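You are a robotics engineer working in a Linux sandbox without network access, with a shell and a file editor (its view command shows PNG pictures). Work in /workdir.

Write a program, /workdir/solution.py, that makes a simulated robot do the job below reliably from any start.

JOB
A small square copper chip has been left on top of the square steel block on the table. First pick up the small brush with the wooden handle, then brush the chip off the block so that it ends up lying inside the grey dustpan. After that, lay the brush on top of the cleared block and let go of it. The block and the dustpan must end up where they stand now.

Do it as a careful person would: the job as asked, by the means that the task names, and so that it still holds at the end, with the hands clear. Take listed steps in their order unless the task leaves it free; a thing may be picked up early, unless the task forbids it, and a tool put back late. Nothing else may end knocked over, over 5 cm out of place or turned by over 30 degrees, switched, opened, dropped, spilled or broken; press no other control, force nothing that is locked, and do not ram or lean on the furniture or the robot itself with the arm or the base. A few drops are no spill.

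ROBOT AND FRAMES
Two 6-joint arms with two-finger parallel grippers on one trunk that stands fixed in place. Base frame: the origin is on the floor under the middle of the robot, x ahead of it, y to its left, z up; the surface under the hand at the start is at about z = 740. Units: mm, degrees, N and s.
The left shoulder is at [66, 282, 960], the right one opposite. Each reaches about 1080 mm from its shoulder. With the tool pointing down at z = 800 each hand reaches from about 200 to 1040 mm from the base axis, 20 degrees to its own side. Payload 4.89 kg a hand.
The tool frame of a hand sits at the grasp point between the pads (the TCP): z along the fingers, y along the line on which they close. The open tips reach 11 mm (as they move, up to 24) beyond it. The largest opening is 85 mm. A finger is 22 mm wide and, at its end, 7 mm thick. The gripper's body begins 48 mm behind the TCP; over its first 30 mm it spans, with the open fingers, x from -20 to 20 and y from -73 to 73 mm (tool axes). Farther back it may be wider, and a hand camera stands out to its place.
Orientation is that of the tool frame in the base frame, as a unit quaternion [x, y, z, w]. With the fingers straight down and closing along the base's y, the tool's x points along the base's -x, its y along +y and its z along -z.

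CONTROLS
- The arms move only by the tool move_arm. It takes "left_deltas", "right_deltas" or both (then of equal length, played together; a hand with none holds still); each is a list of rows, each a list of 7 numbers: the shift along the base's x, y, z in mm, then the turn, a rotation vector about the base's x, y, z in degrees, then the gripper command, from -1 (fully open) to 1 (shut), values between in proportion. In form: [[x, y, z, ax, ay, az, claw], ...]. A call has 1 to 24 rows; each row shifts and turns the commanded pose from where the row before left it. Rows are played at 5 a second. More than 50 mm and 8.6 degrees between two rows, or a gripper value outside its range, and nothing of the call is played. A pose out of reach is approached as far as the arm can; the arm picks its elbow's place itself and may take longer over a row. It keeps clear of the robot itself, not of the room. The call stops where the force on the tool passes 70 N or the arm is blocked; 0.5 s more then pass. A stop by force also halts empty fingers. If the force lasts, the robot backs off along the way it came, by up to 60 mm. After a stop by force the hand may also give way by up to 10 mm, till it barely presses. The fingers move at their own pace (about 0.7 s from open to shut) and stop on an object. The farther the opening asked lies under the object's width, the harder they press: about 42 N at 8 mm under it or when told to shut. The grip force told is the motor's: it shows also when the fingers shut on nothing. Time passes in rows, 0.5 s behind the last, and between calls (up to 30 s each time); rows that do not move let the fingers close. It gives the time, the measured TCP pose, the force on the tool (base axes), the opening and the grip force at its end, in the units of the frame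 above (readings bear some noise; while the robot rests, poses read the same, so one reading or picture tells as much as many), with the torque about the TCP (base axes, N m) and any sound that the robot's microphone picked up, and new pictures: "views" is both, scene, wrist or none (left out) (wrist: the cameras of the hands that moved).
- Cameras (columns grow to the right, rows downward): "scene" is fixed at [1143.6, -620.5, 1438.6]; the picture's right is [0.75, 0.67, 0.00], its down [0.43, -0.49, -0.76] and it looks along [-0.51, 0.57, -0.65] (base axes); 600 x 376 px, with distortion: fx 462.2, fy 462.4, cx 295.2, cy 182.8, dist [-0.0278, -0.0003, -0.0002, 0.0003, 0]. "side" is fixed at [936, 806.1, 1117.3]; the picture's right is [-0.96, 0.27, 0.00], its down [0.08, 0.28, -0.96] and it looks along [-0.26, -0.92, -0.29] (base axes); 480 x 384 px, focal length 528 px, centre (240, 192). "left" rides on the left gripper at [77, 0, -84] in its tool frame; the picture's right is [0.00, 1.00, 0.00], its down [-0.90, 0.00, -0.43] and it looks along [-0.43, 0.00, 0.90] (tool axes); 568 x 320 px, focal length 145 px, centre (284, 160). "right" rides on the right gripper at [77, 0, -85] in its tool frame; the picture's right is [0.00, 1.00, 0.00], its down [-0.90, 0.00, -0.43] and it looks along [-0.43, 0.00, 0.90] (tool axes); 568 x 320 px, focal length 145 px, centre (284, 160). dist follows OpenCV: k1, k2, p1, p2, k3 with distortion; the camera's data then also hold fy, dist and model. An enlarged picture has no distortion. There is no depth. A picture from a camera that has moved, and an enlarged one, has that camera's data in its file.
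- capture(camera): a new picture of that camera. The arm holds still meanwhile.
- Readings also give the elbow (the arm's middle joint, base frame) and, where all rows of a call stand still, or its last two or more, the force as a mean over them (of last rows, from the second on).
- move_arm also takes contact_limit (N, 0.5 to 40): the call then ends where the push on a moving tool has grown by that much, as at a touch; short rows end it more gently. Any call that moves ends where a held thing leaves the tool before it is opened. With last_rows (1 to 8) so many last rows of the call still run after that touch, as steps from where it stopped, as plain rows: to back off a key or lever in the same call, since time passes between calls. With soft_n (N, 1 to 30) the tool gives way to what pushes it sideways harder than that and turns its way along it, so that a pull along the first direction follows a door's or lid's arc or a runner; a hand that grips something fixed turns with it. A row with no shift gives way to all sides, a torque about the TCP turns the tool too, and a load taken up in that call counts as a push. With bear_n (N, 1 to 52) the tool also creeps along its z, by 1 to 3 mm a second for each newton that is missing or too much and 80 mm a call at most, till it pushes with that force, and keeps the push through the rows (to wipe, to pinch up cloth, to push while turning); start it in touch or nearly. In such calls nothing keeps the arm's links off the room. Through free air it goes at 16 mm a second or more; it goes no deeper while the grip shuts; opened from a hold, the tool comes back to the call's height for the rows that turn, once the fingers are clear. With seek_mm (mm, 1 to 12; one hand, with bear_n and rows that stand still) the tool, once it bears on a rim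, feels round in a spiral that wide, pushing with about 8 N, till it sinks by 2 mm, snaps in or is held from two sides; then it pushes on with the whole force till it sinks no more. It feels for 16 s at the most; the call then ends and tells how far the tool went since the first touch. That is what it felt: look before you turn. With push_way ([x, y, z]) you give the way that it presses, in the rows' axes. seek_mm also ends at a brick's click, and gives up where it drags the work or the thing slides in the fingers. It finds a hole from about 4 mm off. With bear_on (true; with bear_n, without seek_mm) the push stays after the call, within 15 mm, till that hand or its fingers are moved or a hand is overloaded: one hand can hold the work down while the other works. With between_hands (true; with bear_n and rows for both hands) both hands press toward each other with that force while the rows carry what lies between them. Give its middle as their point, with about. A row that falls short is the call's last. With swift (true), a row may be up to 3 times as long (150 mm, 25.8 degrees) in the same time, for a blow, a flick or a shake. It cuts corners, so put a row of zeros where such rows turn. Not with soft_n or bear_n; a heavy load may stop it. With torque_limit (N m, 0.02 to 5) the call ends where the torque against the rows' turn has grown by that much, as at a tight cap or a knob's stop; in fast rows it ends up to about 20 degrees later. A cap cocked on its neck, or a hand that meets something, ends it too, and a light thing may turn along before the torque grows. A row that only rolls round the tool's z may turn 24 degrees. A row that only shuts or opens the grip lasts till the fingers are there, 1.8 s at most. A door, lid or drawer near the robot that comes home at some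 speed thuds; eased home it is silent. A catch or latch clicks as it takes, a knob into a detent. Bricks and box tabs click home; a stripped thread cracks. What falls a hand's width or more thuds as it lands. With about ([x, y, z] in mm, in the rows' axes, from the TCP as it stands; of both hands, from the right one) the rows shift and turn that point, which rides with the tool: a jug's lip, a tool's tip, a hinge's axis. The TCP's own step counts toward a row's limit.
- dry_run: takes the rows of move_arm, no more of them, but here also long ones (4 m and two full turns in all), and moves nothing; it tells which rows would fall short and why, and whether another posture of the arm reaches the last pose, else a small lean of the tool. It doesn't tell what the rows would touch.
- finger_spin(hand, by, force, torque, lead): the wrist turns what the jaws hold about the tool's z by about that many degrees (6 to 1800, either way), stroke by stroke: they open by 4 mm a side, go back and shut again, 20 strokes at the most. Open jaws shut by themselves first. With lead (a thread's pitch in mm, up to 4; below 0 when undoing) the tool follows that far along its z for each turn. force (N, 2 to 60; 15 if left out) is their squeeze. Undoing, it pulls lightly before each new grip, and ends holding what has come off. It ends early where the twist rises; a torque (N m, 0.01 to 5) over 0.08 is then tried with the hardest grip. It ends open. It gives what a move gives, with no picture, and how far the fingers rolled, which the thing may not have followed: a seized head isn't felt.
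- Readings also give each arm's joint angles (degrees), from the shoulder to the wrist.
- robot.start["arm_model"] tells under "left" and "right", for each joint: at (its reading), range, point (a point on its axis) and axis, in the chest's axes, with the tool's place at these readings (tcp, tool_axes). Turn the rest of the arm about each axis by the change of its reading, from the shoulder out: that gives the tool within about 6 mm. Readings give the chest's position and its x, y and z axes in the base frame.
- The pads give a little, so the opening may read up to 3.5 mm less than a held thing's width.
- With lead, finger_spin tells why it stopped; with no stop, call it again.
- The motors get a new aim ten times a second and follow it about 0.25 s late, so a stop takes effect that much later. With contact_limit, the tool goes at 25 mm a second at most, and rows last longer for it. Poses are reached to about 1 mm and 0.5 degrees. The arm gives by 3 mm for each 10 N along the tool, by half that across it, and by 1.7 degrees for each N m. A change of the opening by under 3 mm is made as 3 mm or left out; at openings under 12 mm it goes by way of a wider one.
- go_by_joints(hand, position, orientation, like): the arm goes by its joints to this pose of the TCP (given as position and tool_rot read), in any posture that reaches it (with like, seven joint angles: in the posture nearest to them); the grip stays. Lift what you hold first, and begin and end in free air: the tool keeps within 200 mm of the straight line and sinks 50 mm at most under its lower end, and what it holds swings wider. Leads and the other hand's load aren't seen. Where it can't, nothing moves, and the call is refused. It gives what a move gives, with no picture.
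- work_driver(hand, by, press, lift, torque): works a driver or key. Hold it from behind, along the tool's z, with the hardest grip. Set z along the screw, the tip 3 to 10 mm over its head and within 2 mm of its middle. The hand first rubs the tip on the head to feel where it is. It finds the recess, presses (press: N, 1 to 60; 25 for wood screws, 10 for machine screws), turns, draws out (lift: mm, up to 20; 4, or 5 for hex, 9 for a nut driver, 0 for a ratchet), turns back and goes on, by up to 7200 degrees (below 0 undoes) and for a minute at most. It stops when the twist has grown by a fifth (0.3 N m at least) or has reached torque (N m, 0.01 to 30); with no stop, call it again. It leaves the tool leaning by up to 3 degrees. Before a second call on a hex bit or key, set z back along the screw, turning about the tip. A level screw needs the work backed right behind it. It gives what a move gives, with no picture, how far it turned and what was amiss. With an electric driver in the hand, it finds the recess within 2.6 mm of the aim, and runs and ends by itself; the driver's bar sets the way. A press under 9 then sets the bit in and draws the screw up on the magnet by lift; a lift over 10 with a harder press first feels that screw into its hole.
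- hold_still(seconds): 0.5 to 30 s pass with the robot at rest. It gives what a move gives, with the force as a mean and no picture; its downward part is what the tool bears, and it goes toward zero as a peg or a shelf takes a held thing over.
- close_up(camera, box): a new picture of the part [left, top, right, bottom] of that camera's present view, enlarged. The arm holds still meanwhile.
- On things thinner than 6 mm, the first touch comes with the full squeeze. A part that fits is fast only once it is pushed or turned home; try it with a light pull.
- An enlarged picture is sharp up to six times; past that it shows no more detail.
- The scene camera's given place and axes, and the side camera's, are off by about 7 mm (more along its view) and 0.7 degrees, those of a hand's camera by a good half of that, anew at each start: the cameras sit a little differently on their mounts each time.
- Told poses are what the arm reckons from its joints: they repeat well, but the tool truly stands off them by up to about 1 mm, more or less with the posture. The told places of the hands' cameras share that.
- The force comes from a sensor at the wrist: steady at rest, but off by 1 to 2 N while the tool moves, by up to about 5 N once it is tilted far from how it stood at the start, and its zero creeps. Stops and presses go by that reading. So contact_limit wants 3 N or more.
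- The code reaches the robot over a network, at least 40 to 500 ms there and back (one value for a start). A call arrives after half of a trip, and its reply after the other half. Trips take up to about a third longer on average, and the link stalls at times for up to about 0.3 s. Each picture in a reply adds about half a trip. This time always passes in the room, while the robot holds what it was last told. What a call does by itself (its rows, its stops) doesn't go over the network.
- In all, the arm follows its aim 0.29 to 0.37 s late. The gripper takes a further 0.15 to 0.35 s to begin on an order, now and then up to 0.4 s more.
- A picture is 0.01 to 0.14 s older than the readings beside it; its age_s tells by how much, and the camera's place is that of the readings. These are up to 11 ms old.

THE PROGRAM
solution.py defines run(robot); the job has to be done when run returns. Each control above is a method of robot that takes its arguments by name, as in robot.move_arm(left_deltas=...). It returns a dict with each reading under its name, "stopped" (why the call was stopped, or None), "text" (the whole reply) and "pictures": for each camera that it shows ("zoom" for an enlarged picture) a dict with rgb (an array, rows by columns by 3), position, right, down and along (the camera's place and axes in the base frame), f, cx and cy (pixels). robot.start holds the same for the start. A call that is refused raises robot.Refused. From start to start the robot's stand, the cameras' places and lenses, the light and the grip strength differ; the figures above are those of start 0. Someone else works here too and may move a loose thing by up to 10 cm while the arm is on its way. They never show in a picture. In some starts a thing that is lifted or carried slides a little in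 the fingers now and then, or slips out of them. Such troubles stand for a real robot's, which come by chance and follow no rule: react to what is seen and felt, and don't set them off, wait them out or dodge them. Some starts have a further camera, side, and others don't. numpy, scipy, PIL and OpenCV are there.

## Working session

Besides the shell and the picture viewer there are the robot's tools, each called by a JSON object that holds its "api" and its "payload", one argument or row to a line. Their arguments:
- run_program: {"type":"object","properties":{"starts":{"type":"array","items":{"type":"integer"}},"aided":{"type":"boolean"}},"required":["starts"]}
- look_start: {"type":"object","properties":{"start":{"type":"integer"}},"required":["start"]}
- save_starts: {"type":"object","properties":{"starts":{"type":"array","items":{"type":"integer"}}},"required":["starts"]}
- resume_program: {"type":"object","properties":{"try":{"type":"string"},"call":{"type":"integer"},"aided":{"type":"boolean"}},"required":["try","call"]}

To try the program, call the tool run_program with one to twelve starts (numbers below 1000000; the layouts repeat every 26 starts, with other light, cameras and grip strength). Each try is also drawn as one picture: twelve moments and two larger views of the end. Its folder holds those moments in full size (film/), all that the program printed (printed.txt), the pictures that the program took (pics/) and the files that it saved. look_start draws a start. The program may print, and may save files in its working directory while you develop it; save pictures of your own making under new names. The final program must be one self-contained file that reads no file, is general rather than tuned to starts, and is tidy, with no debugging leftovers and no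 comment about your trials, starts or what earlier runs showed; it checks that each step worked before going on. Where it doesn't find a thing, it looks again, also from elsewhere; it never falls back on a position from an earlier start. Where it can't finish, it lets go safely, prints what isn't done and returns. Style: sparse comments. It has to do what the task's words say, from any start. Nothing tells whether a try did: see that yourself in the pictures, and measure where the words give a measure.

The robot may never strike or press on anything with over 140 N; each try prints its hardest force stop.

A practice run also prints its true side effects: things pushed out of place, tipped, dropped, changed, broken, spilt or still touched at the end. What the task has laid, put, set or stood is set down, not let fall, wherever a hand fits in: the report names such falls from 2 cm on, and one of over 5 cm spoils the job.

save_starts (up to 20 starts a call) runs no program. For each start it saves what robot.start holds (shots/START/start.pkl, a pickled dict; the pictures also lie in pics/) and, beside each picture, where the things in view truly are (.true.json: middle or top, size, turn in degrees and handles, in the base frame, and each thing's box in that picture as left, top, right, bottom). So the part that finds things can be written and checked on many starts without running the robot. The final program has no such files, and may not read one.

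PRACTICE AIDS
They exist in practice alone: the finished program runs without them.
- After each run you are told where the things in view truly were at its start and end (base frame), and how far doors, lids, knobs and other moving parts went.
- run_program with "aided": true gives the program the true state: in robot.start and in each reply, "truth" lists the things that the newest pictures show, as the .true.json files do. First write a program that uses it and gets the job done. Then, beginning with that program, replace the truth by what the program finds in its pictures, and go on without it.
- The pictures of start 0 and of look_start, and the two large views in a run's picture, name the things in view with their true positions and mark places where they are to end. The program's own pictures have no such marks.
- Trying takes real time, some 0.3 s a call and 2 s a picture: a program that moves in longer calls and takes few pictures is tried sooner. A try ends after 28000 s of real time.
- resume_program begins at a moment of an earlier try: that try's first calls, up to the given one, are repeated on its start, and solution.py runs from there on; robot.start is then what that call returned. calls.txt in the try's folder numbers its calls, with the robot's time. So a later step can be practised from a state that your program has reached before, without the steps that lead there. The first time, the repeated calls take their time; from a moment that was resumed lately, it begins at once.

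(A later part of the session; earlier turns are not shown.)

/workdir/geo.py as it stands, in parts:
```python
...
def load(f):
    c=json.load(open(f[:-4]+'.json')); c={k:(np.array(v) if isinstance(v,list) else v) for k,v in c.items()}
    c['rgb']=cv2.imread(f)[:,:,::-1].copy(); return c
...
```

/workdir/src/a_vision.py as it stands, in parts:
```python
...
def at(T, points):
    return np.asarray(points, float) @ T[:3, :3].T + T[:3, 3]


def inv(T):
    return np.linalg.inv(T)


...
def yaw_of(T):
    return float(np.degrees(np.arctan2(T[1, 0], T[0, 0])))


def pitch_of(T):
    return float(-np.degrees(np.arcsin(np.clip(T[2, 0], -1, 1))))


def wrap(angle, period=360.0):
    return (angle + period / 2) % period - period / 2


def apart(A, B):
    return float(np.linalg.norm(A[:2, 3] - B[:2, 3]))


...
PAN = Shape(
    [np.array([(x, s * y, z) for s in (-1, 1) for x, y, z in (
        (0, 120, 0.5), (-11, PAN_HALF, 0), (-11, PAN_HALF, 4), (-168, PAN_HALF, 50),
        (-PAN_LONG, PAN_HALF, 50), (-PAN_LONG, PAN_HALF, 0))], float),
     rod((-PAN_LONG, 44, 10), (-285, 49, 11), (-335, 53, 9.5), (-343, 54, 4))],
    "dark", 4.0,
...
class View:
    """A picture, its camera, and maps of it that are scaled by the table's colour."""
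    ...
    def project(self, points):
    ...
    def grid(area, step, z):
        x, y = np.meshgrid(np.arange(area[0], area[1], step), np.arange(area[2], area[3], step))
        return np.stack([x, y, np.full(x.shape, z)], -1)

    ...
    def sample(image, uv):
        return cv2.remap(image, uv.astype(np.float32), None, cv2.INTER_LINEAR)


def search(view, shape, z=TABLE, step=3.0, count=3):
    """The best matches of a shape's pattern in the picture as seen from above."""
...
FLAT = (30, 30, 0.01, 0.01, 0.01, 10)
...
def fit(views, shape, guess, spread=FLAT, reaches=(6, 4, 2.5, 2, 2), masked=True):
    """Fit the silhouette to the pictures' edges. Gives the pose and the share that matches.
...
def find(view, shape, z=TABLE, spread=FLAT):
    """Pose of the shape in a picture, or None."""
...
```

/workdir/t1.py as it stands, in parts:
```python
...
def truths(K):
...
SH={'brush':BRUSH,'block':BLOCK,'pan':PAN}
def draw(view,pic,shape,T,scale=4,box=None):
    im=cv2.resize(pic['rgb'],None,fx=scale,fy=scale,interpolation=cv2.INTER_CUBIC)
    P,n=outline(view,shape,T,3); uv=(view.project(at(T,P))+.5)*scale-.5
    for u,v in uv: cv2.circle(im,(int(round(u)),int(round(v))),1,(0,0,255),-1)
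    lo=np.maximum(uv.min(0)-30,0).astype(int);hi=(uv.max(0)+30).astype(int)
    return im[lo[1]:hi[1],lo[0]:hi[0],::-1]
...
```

```bash
cd /workdir && cat lib0.py exp.py t1.py m.py
```

```text
import numpy as np, cv2, json, pickle
from scipy.spatial.transform import Rotation as Rot
np.set_printoptions(precision=1,suppress=True,linewidth=150)
UP=np.array([0,0,1.])
def frame(beta,tilt):
    b,t=np.radians([beta,tilt]); h=np.array([np.cos(b),np.sin(b),0])
    z=h*np.sin(t)-UP*np.cos(t); x=h*np.cos(t)+UP*np.sin(t)
    return np.c_[x,np.cross(z,x),z]
def proj(c,P):
    d=np.array(P,float)-c['position']
    z=d@c['along']
    return c['cx']+c['f']*(d@c['right'])/z, c['cy']+c['f']*(d@c['down'])/z
class Arm:
    def __init__(s,robot,hand):
        s.r=robot; s.hand=hand; s.last=robot.start; s.grip=-1 if robot.start[hand+'_width']>60 else 1
    @property
    def p(s): return np.array(s.last[s.hand+'_position'],float)
    @property
    def R(s): return Rot.from_quat(s.last[s.hand+'_tool_rot']).as_matrix()
    def rows(s,rows,**kw):
        s.last=s.r.move_arm(**{s.hand+'_deltas':[list(map(float,r)) for r in rows]},**kw)
        l=s.last
        if l['stopped']: print('   STOP',s.hand,l['clock'],l['stopped'][:70])
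        return l
    def go(s,p,R=None,step=40,turn=8,**kw):
        d=np.array(p,float)-s.p
        w=np.zeros(3) if R is None else Rot.from_matrix(R@s.R.T).as_rotvec(degrees=True)
        n=max(1,int(np.ceil(np.linalg.norm(d)/step)),int(np.ceil(np.linalg.norm(w)/turn)))
        row=[*(d/n),*(w/n),s.grip]
        while n>0:
            k=min(n,24); n-=k
            l=s.rows([row]*k,**kw)
            if l['stopped']: break
        return l
    def set(s,g,**kw):
        s.grip=g; return s.rows([[0]*6+[g]]*2,**kw)
def truth(l):
    return {t['name']:t for t in l['truth'] if 'centre' in t}
def show(robot,names=('copper offcut','dustpan','steel bench block','brass brush')):
    r=robot.capture(camera='scene'); T=truth(r)
    print('      T:',*[f"{n[:6]} {T[n]['centre']} y{T[n]['yaw']} t{T[n]['tilt']};" for n in names if n in T])
    return T
def zoom(robot,cam,c,P,w,name):
    u,v=proj(c,P); H,W=c['rgb'].shape[:2]; h=w*H/W
    u=np.clip(u,w,W-w); v=np.clip(v,h,H-h)
    r=robot.close_up(camera=cam,box=[int(u-w),int(v-h),int(u+w),int(v+h)])
    z=r['pictures']['zoom']
    cv2.imwrite(name+'.png',z['rgb'][:,:,::-1]); pickle.dump(z,open(name+'.pkl','wb'))
    return z
G=45
LOG=[]
def run(robot):
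    try: main(robot)
    finally: pickle.dump(LOG,open('log.pkl','wb'))
def main(robot):
    A=Arm(robot,'left'); B=Arm(robot,'right')
    K={}
    def see(cam,tag):
        r=robot.capture(camera=cam)
        for rr in (r,robot.capture(camera='scene')):
            for t in rr['truth']: K[t['name'][:3]+('T' if 'top' in t else '')]=t
        LOG.append((tag,cam,r['pictures'][cam],dict(K),A.last['left_position'],A.last['left_tool_rot'],B.last['right_position'],B.last['right_tool_rot'],rr['pictures']['scene']))
    def hd(a): return np.array([np.cos(np.radians(a)),np.sin(np.radians(a)),0])
    see('left','start'); K0=dict(K); y0=K['ste']['centre'][1]
    A.grip=-0.1
    h=np.array(K['bra']['handles'][0])
    A.go([h[0],h[1]+40,920],frame(-90,20))
    for d in(110,60,60):
        see('left','pre'); h=np.array(K['bra']['handles'][0]); beta=K['bra']['yaw']+90; R=frame(beta,G)
        A.go(h-R[:,2]*d,R)
    see('left','pre')
    A.go(h-R[:,2]*12+UP*5,R,step=15); see('left','at')
    l=A.set(1); see('left','held'); print('w',l['left_width'],l['left_finger_force'],'moved',[k for k in K0 if 'centre' in K[k] and np.linalg.norm(np.subtract(K[k]['centre'],K0[k]['centre']))>8])
    if l['left_width']<10: return
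    b=K['bra']; loc=A.R.T@(np.array([*b['centre'][:2],740])+hd(beta)*82-A.p)
    c0=A.R.T@(np.array(b['centre'])-A.p)
    def inhand(tag):
        see('left',tag); b=K['bra']; d=A.R.T@(np.array(b['centre'])-A.p)-c0
        pitch=G-np.degrees(np.arccos(-A.R[2,2]))
        if np.linalg.norm(d)>2.5: print('  slid',tag,d,b['tilt'],round(pitch),A.last['left_width'])
        if A.last['left_width']<10: raise SystemExit
    def tipto(P,pitch,**kw):
        R=frame(-90,G-pitch); return A.go(np.array(P)-R@loc,R,**kw)
    def chip(tag):
        c=np.array(K['cop']['centre']); lip=K['dusT']['top'][1]+133.5
        print(' ',tag,'chip in %.0f x %.0f z %.0f tilt %d'%(lip-c[1],c[0]-K['dusT']['top'][0],c[2],K['cop']['tilt']),'panz',K['dusT']['top'][2]); return c,lip
    A.go(A.p+UP*50); inhand('lift')
    R=frame(90,40); B.grip=0.0
    t=np.array(K['dusT']['top']); h=np.array([t[0],t[1]-170,790.])
    B.go([h[0],h[1],950],frame(90,0))
    B.go(h-R[:,2]*90,R); see('right','ppre')
    t=np.array(K['dusT']['top']); h=np.array([t[0],t[1]-170,790.])
    if np.linalg.norm(t-K0['dusT']['top'])>5: print('PAN MOVED',t)
    B.go(h-R[:,2]*2,R,step=15); l=B.set(1); see('right','pheld')
    heel=B.R.T@(np.array([t[0],t[1]-85,740])-B.p)
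    def panto(x,lip,th,**kw):
        R=frame(90,40+th); l=B.go(np.array([x,lip-218.5,740])-R@heel,R,**kw); see('right','pan')
        if l['right_width']<10: print('pan lost'); raise SystemExit
    e=y0-50
    panto(800,e-25,0,step=12); panto(800,e-25,6.3,turn=1.5)
    for i in range(3):
        z=K['dusT']['top'][2]; print('  panz',z)
        if z>=752: break
        heel+=B.R.T@UP*(753-z)*0.9; panto(800,e-25,6.3)
    panto(800,e+6,6.3,step=3,contact_limit=5); print('  lip gap',e-K['dusT']['top'][1]-133.5,'panz',K['dusT']['top'][2],'block',K['ste']['centre'])
    tipto([800,y0+75,795],15); inhand('look'); c,lip=chip('before')
    tipto([c[0],c[1]+28,772],15,step=10); inhand('down')
    tipto([c[0],e-70,772],15,step=50); A.go(A.p+UP*15); tipto([800,e+30,795],15); inhand('swept'); chip('swept')
    panto(800,e-55,6.3,step=8); chip('back'); panto(800,e-55,0,turn=1.5); inhand('flat'); c,lip=chip('flat')
    d=lip-c[1]-25
    def zz(d): return np.interp(d,[-5,0,40,43,52],[742.5,743,749.5,749.5,747])
    def pp(d): return np.interp(d,[-10,60],[35,18])
    if d<70:
        tipto([c[0],lip-d,790],pp(d)); tipto([c[0],lip-d,zz(d)],pp(d),step=10)
        for d2 in (0,40,43,52,75,100):
            if d2>d: tipto([c[0],lip-d2,zz(d2)],pp(d2),step=10)
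        A.go(A.p+[0,15,40]); 
    tipto([800,e+10,795],15); inhand('pushed'); chip('pushed')
    panto(t[0],t[1]+133.5,0,step=12); chip('home')
    B.set(0); B.go(B.p-B.R[:,2]*80); see('right','done')
    tipto([800,y0-78,790],0); inhand('over'); tipto([800,y0-78,770.5],0,step=5); A.set(-0.2); A.go(A.p-A.R[:,2]*80); see('left','done')
import pickle,json,glob,time,sys
exec(open('src/a_vision.py').read())
np.set_printoptions(precision=1,suppress=True,linewidth=150)
def truths(K):
    o={}
    b=K.get('bra');
    if b: o['brush']=pose((*b['centre'][:2],740),b['yaw']+90)
    b=K.get('ste');
    if b: o['block']=pose((*b['centre'][:2],740),b['yaw'])
    b=K.get('dusT');
    if b: o['pan']=pose((*b['top'][:2],740),b['yaw'])@pose((133.5,0,0))
    return o
SH={'brush':BRUSH,'block':BLOCK,'pan':PAN}
def draw(view,pic,shape,T,scale=4,box=None):
    im=cv2.resize(pic['rgb'],None,fx=scale,fy=scale,interpolation=cv2.INTER_CUBIC)
    P,n=outline(view,shape,T,3); uv=(view.project(at(T,P))+.5)*scale-.5
    for u,v in uv: cv2.circle(im,(int(round(u)),int(round(v))),1,(0,0,255),-1)
    lo=np.maximum(uv.min(0)-30,0).astype(int);hi=(uv.max(0)+30).astype(int)
    return im[lo[1]:hi[1],lo[0]:hi[0],::-1]
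if __name__=='__main__':
  for s in range(int(sys.argv[1]),int(sys.argv[2])):
    d=pickle.load(open(f'shots/{s}/start.pkl','rb')); K={}
    for f in glob.glob(f'shots/{s}/pics/*.true.json'):
        for t in json.load(open(f))['things']: K[t['name'][:3]+('T' if 'top' in t else '')]=t
    G=truths(K); line=f'{s:2d}'
    t0=time.time()
    for cam in('scene','left','right'):
        v=View(d['pictures'][cam],cam in('left','right')); line+=' |'+cam[0]
        for n,sh in SH.items():
            T=find(v,sh)
            line+=' %s:'%n[:2]+('   --   ' if T is None else '%3.0f %4.0f'%(apart(T,G[n]),wrap(yaw_of(T)-yaw_of(G[n]),90 if n=='block' else 360)))
    print(line,'%.1fs'%(time.time()-t0))
import sys,cv2,numpy as np
# m.py out cols width files...
out,cols,w=sys.argv[1],int(sys.argv[2]),int(sys.argv[3])
ims=[cv2.imread(f) for f in sys.argv[4:]]
ims=[cv2.resize(i,(w,int(i.shape[0]*w/i.shape[1])),interpolation=cv2.INTER_AREA if w<i.shape[1] else cv2.INTER_CUBIC) for i in ims]
h=max(i.shape[0] for i in ims)
ims=[cv2.copyMakeBorder(i,0,h-i.shape[0],0,0,cv2.BORDER_CONSTANT) for i in ims]
for i,f in zip(ims,sys.argv[4:]): cv2.putText(i,f.split('/')[-1][:-4],(3,14),0,0.5,(0,0,255),1)
while len(ims)%cols: ims.append(np.zeros_like(ims[0]))
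cv2.imwrite(out,np.vstack([np.hstack(ims[i:i+cols]) for i in range(0,len(ims),cols)]))
```

```bash
cd /workdir && ls runs runs/013_start0 view | head -80; cat > t_show.py <<'E'
import pickle,sys,cv2,numpy as np
L=pickle.load(open(f'runs/013_start{sys.argv[1]}/log.pkl','rb'))
ims=[]
for e in L:
    im=e[2]['rgb'][:,:,::-1].copy(); cv2.putText(im,e[0]+' '+e[1],(3,14),0,0.5,(0,0,255),1); ims.append(im)
while len(ims)%4: ims.append(np.zeros_like(ims[0]))
cv2.imwrite('view/log.png',np.vstack([np.hstack(ims[i:i+4]) for i in range(0,len(ims),4)]))
print(len(L))
E
python3 t_show.py 0
```

```text
runs:
003_start3
004_start3
005_start3
006_start3
007_start3
008_start3
009_start3
010_start3
011_start3
012_start0
012_start1
012_start2
012_start3
012_start4
012_start5
013_start0
013_start1
013_start10
013_start11
013_start2
013_start3
013_start4
013_start5
013_start6
013_start7
013_start8
013_start9

runs/013_start0:
calls.txt
film
film.png
log.pkl
pics
printed.txt
solution.py

view:
a.png
scene0.png
scene1.png
scene2.png
scene3.png
24
```

View /workdir/view/log.png

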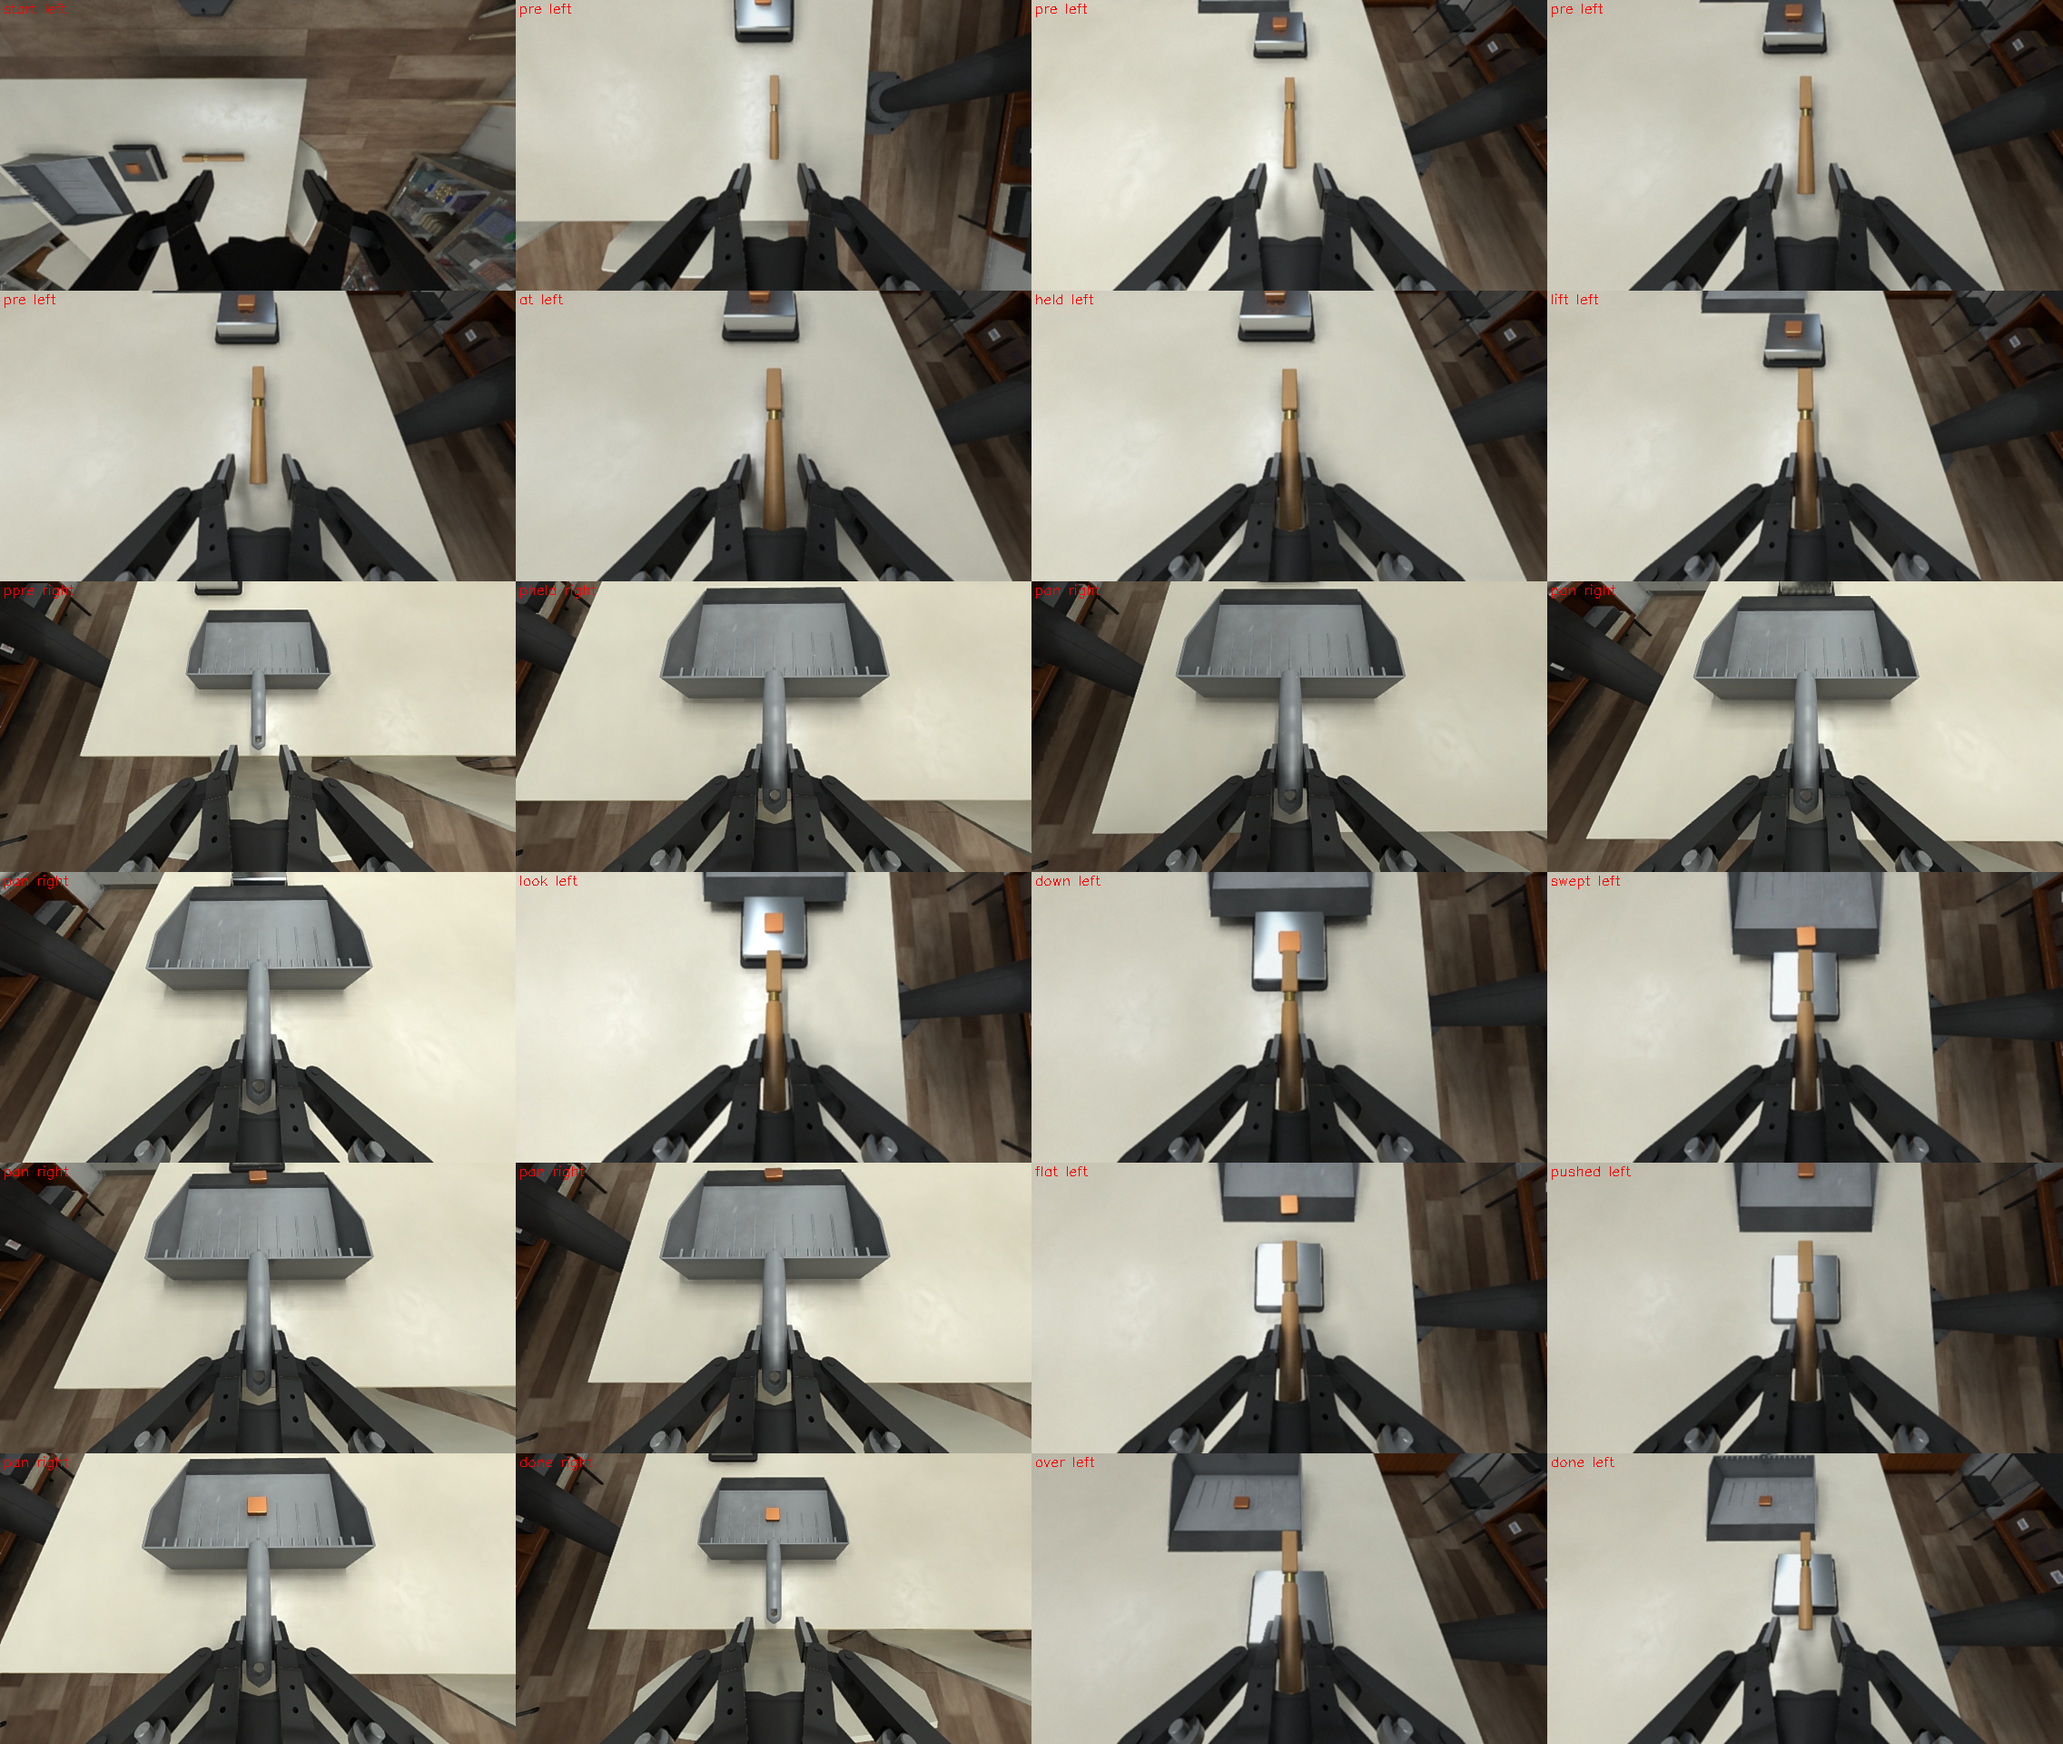

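View /workdir/start0/pics/000_scene.png

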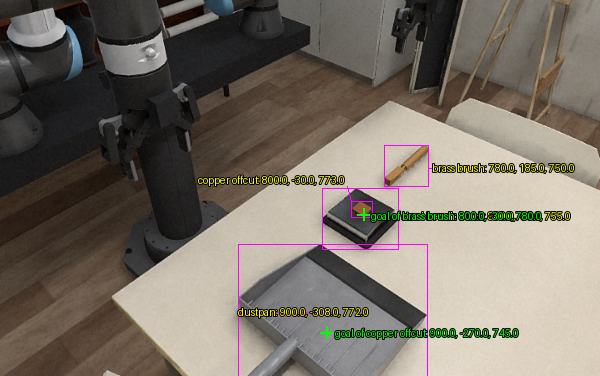

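```bash
cd /workdir && cat > t2.py <<'E'
exec(open('t1.py').read().split("if __name__")[0])
def load(s):
    d=pickle.load(open(f'shots/{s}/start.pkl','rb')); K={}
    for f in glob.glob(f'shots/{s}/pics/*.true.json'):
        for t in json.load(open(f))['things']: K[t['name'][:3]+('T' if 'top' in t else '')]=t
    return d,truths(K)
if __name__=='__main__':
  ims=[]
  for s in (0,1,6,12,15,17,20,27,28,30,31,2):
    d,G=load(s); v=View(d['pictures']['scene'])
    gs=search(v,PAN)
    T,sh=fit([v],PAN,G['pan'],FLAT,(12,8,6,4,2,2))
    vals=[]
    for name,sign,*b in PAN.pattern:
        uv=v.project(at(T,View.grid(b,3,4))); ok=v.sample(v.clear,uv)>0.99
        vals.append(v.sample(v.maps[name],uv)[ok].mean())
    def L(b):
        uv=v.project(at(T,View.grid(b,3,4))); return -np.median(v.sample(v.maps['dark'],uv))
    print(s,[(round(apart(g,G['pan'])),round(fit([v],PAN,g)[1],2)) for g in gs],round(sh,2),np.round(vals,2).tolist(),'ramp %.2f floor %.2f'%(L((-34,-6,-100,100)),L((-110,-50,-70,70))))
    ims.append(d['pictures']['scene']['rgb'][:,:,::-1])
  cv2.imwrite('view/a.png',np.vstack([np.hstack(ims[i:i+3]) for i in range(0,12,3)]))
E
python3 t2.py
```

```text
0 [(26, 0.9), (24, 0.87), (70, 0.09)] 0.91 [1.0, 1.0, 0.0, 1.0, 0.8399999737739563, 0.0, 0.0, 0.0] ramp 0.28 floor 0.68
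1 [(17, 0.38), (53, 0.13), (776, 0.09)] 0.88 [1.0, 1.0, 0.0, 0.9599999785423279, 0.550000011920929, 0.0, 0.0, 0.0] ramp 0.29 floor 0.70
6 [(53, 0.21), (11, 0.29), (673, 0.37)] 0.79 [1.0, 1.0, 0.0, 0.9200000166893005, 0.5099999904632568, 0.0, 0.0, 0.0] ramp 0.30 floor 0.71
12 [(21, 0.48), (30, 0.14), (227, 0.34)] 0.9 [0.9900000095367432, 0.9800000190734863, 0.0, 0.8100000023841858, 0.5199999809265137, 0.0, 0.0, 0.0] ramp 0.29 floor 0.73
15 [(4, 0.5), (231, 0.39), (160, 0.24)] 0.5 [1.0, 1.0, 0.0, 1.0, 0.9700000286102295, 0.0, 0.0, 0.0] ramp 0.30 floor 0.67
17 [(12, 0.55), (237, 0.34), (35, 0.38)] 0.55 [1.0, 1.0, 0.0, 0.9900000095367432, 0.9300000071525574, 0.0, 0.0, 0.0] ramp 0.31 floor 0.68
20 [(14, 0.4), (47, 0.34), (227, 0.28)] 0.51 [1.0, 0.9900000095367432, 0.0, 0.9200000166893005, 0.800000011920929, 0.0, 0.0, 0.0] ramp 0.33 floor 0.71
27 [(11, 0.55), (251, 0.47), (33, 0.55)] 0.48 [1.0, 1.0, 0.0, 0.9900000095367432, 0.9200000166893005, 0.019999999552965164, 0.0, 0.0] ramp 0.31 floor 0.68
28 [(25, 0.41), (32, 0.37), (700, 0.37)] 0.79 [1.0, 1.0, 0.0, 0.9700000286102295, 0.6299999952316284, 0.0, 0.0, 0.0] ramp 0.29 floor 0.70
30 [(7, 0.52), (241, 0.35), (50, 0.31)] 0.52 [1.0, 1.0, 0.0, 0.9800000190734863, 0.8999999761581421, 0.0, 0.0, 0.0] ramp 0.32 floor 0.69
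31 [(24, 0.47), (244, 0.49), (57, 0.36)] 0.47 [0.7099999785423279, 0.7200000286102295, 0.0, 1.0, 0.9800000190734863, 0.0, 0.0, 0.0] ramp 0.29 floor 0.66
2 [(1, 0.88), (42, 0.39), (225, 0.42)] 0.87 [0.9700000286102295, 0.9800000190734863, 0.0, 0.9900000095367432, 0.7400000095367432, 0.0, 0.0, 0.0] ramp 0.28 floor 0.69
```

View /workdir/view/a.png

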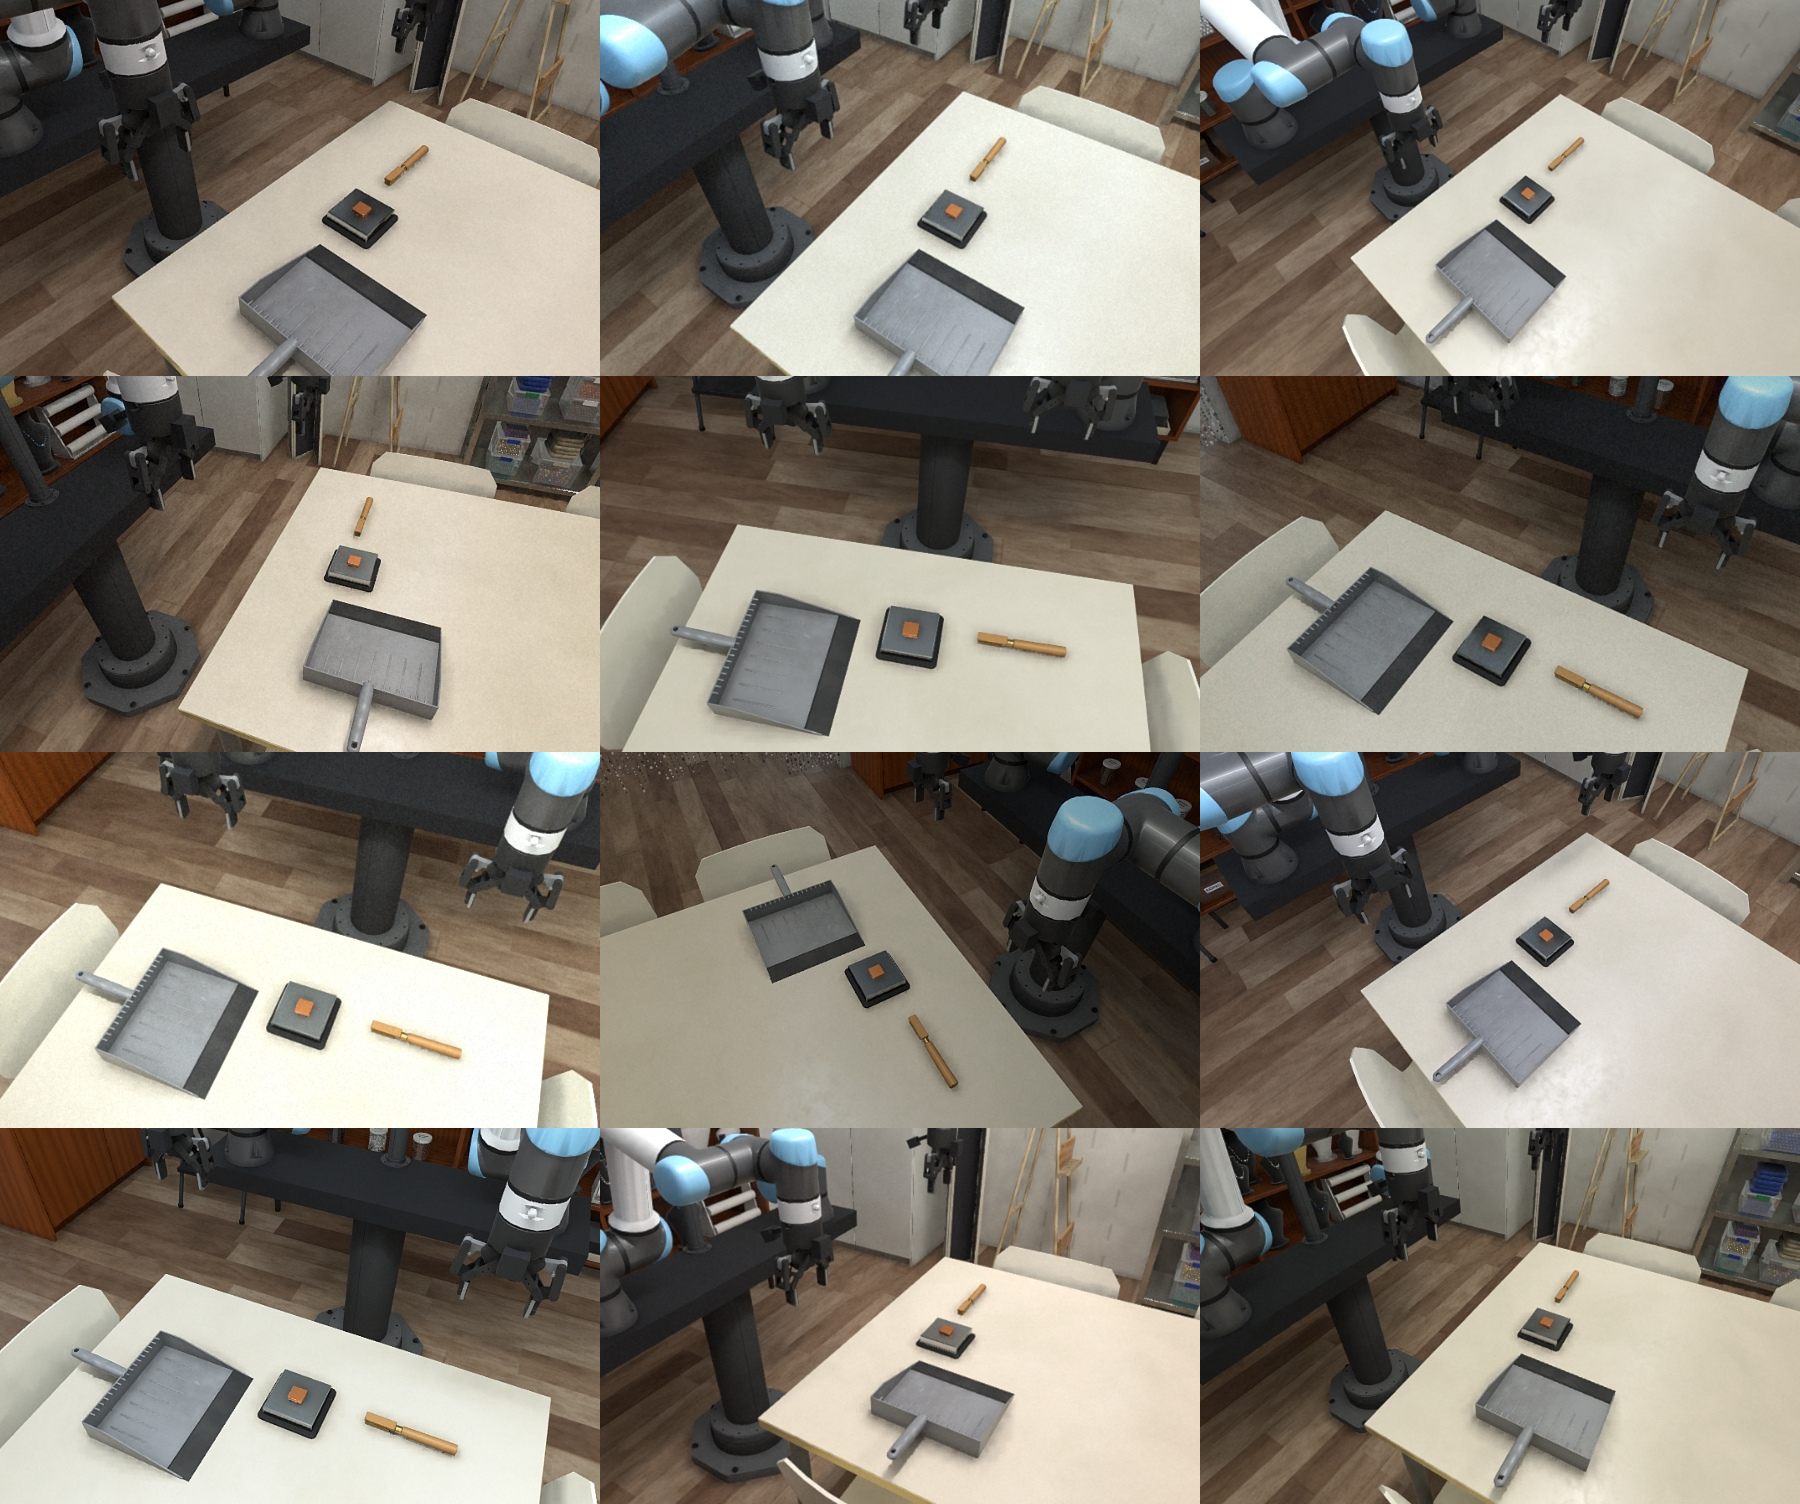

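```bash
cd /workdir && cat > t3.py <<'E'
exec(open('t1.py').read().split("if __name__")[0])
def rel(T,G):
    D=inv(G)@T
    return np.r_[D[:3,3],wrap(yaw_of(D),360),pitch_of(D)]
if __name__=='__main__':
  ims=[]
  for s in range(12):
    L=pickle.load(open(f'runs/013_start{s}/log.pkl','rb'))
    print('start',s)
    for i,e in enumerate(L):
        tag,cam,pic,K=e[:4]; G=truths(K); v=View(pic,True)
        out=''
        for n,tags in (('brush',('pre','at')),('block',('lift','look','flat','over')),('pan',('ppre','pheld','done','flat'))):
            if tag in tags and not (tag=='done' and cam=='left'):
                T=find(v,SH[n]); T2,sh=fit([v],SH[n],G[n])
                r=rel(T2,G[n])
                out+=f'  {n} find {"--" if T is None else round(apart(T,T2),1)} fit {r[[0,1,3]]} {sh:.2f}'
                if s==0: 
                    im=draw(v,pic,SH[n],T2); cv2.imwrite(f'view/f{i:02d}{n}.png',im)
        if out and s<4: print('  ',tag,out)
E
python3 t3.py; python3 m.py view/a.png 4 480 view/f*.png
```

```text
start 0
   pre   brush find 21.9 fit [-6.3  0.8 -0.2] 1.00
   pre   brush find 0.0 fit [-10.    0.7  -0.1] 0.96
   pre   brush find 0.0 fit [-9.5  0.6 -0. ] 0.95
   pre   brush find 0.1 fit [-9.2  0.5 -0.1] 0.95
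   at   brush find 0.0 fit [-8.9  0.6  0.3] 0.91
   lift   block find -- fit [ 7.3 -3.4 -0.1] 0.57
   ppre   pan find -- fit [-3.2  7.8  1.9] 0.40
   pheld   pan find -- fit [-0.7  1.9  0.7] 0.41
   look   block find -- fit [ 4.7 -2.   0. ] 0.38
   flat   block find -- fit [ 4.  -1.  -4.1] 0.47  pan find 0.2 fit [ 6.4  5.7 -0. ] 0.73
   done   pan find -- fit [-3.7  9.9  2.5] 0.42
   over   block find -- fit [ 6.2  1.8 -0.3] 0.55
start 1
   pre   brush find 0.0 fit [-1.9  0.1  0.1] 1.00
   pre   brush find 0.0 fit [-4.1  0.1 -0.1] 0.98
   pre   brush find 0.1 fit [-3.6  0.4  0.1] 0.97
   pre   brush find 0.1 fit [-3.9  0.3  0. ] 0.97
   at   brush find 0.0 fit [-3.1  0.3  0.3] 0.96
   lift   block find -- fit [ 2.6 -1.5  0. ] 0.59
   ppre   pan find -- fit [4.3 2.5 0.5] 0.95
   pheld   pan find -- fit [3.7 2.3 0.6] 0.89
   look   block find -- fit [ 1.1 -0.3  0.2] 0.62
   flat   block find -- fit [ 0.9 -0.3 -0.1] 0.73  pan find 7.0 fit [1.5 3.5 0.4] 0.75
   done   pan find -- fit [4.2 2.7 0.9] 0.95
   over   block find -- fit [ 3.4 -0.4 -0.4] 0.80
start 2
   pre   brush find 0.0 fit [-6.  -1.9 -0.3] 0.99
   pre   brush find 0.1 fit [-9.  -1.6 -0.1] 0.95
   pre   brush find 0.1 fit [-9.8 -1.6 -0.3] 0.94
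   pre   brush find 0.1 fit [-9.3 -1.6 -0.2] 0.96
   at   brush find 0.1 fit [-9.  -1.7 -0.1] 0.83
   lift   block find -- fit [ 7.3 -1.2 -0.3] 0.51
   ppre   pan find 0.1 fit [4.5 0.7 0. ] 0.66
   pheld   pan find -- fit [2.9 3.4 0.6] 0.41
   look   block find -- fit [ 3.7 -1.5 -0.5] 0.38
   flat   block find -- fit [ 2.7  2.  -6.8] 0.39  pan find 0.0 fit [ 7.7 -6.8  0.1] 0.72
   done   pan find 0.1 fit [3.6 2.5 0.6] 0.76
   over   block find -- fit [ 5.2 -2.1  0.1] 0.48
start 3
   pre   brush find 0.0 fit [-1.   2.7  0. ] 1.00
   pre   brush find 0.0 fit [-2.3  2.7 -0.1] 0.99
   pre   brush find 0.0 fit [-2.   2.4  0. ] 1.00
   pre   brush find 0.0 fit [-1.6  2.7 -0. ] 1.00
   at   brush find 20.1 fit [-1.8  2.7 -0.1] 0.98
   lift   block find -- fit [ 1.2 -2.6 -0.1] 0.81
start 4
start 5
start 6
start 7
start 8
start 9
start 10
start 11
```

View /workdir/view/a.png

```text
read_image /workdir/view/a.png failed: ret.returncode=1, ret.stderr=b'convert: the picture is 1920x10252 pixels; each side may be at most 4096\n'
```

```bash
cd /workdir && cat > m.py <<'E'
import sys,cv2,numpy as np
# m.py out cols width files...
out,cols,w=sys.argv[1],int(sys.argv[2]),int(sys.argv[3])
ims=[cv2.imread(f) for f in sys.argv[4:]]
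def rs(i):
    k=min(w/i.shape[1],w/i.shape[0]); return cv2.resize(i,None,fx=k,fy=k,interpolation=cv2.INTER_AREA if k<1 else cv2.INTER_CUBIC)
ims=[rs(i) for i in ims]
h=max(i.shape[0] for i in ims); w=max(i.shape[1] for i in ims)
ims=[cv2.copyMakeBorder(i,0,h-i.shape[0],0,w-i.shape[1],cv2.BORDER_CONSTANT) for i in ims]
for i,f in zip(ims,sys.argv[4:]): cv2.putText(i,f.split('/')[-1][:-4],(3,14),0,0.5,(0,0,255),1)
while len(ims)%cols: ims.append(np.zeros_like(ims[0]))
cv2.imwrite(out,np.vstack([np.hstack(ims[i:i+cols]) for i in range(0,len(ims),cols)]))
E
python3 m.py view/a.png 4 480 view/f*.png
```

```text
(no output)
```

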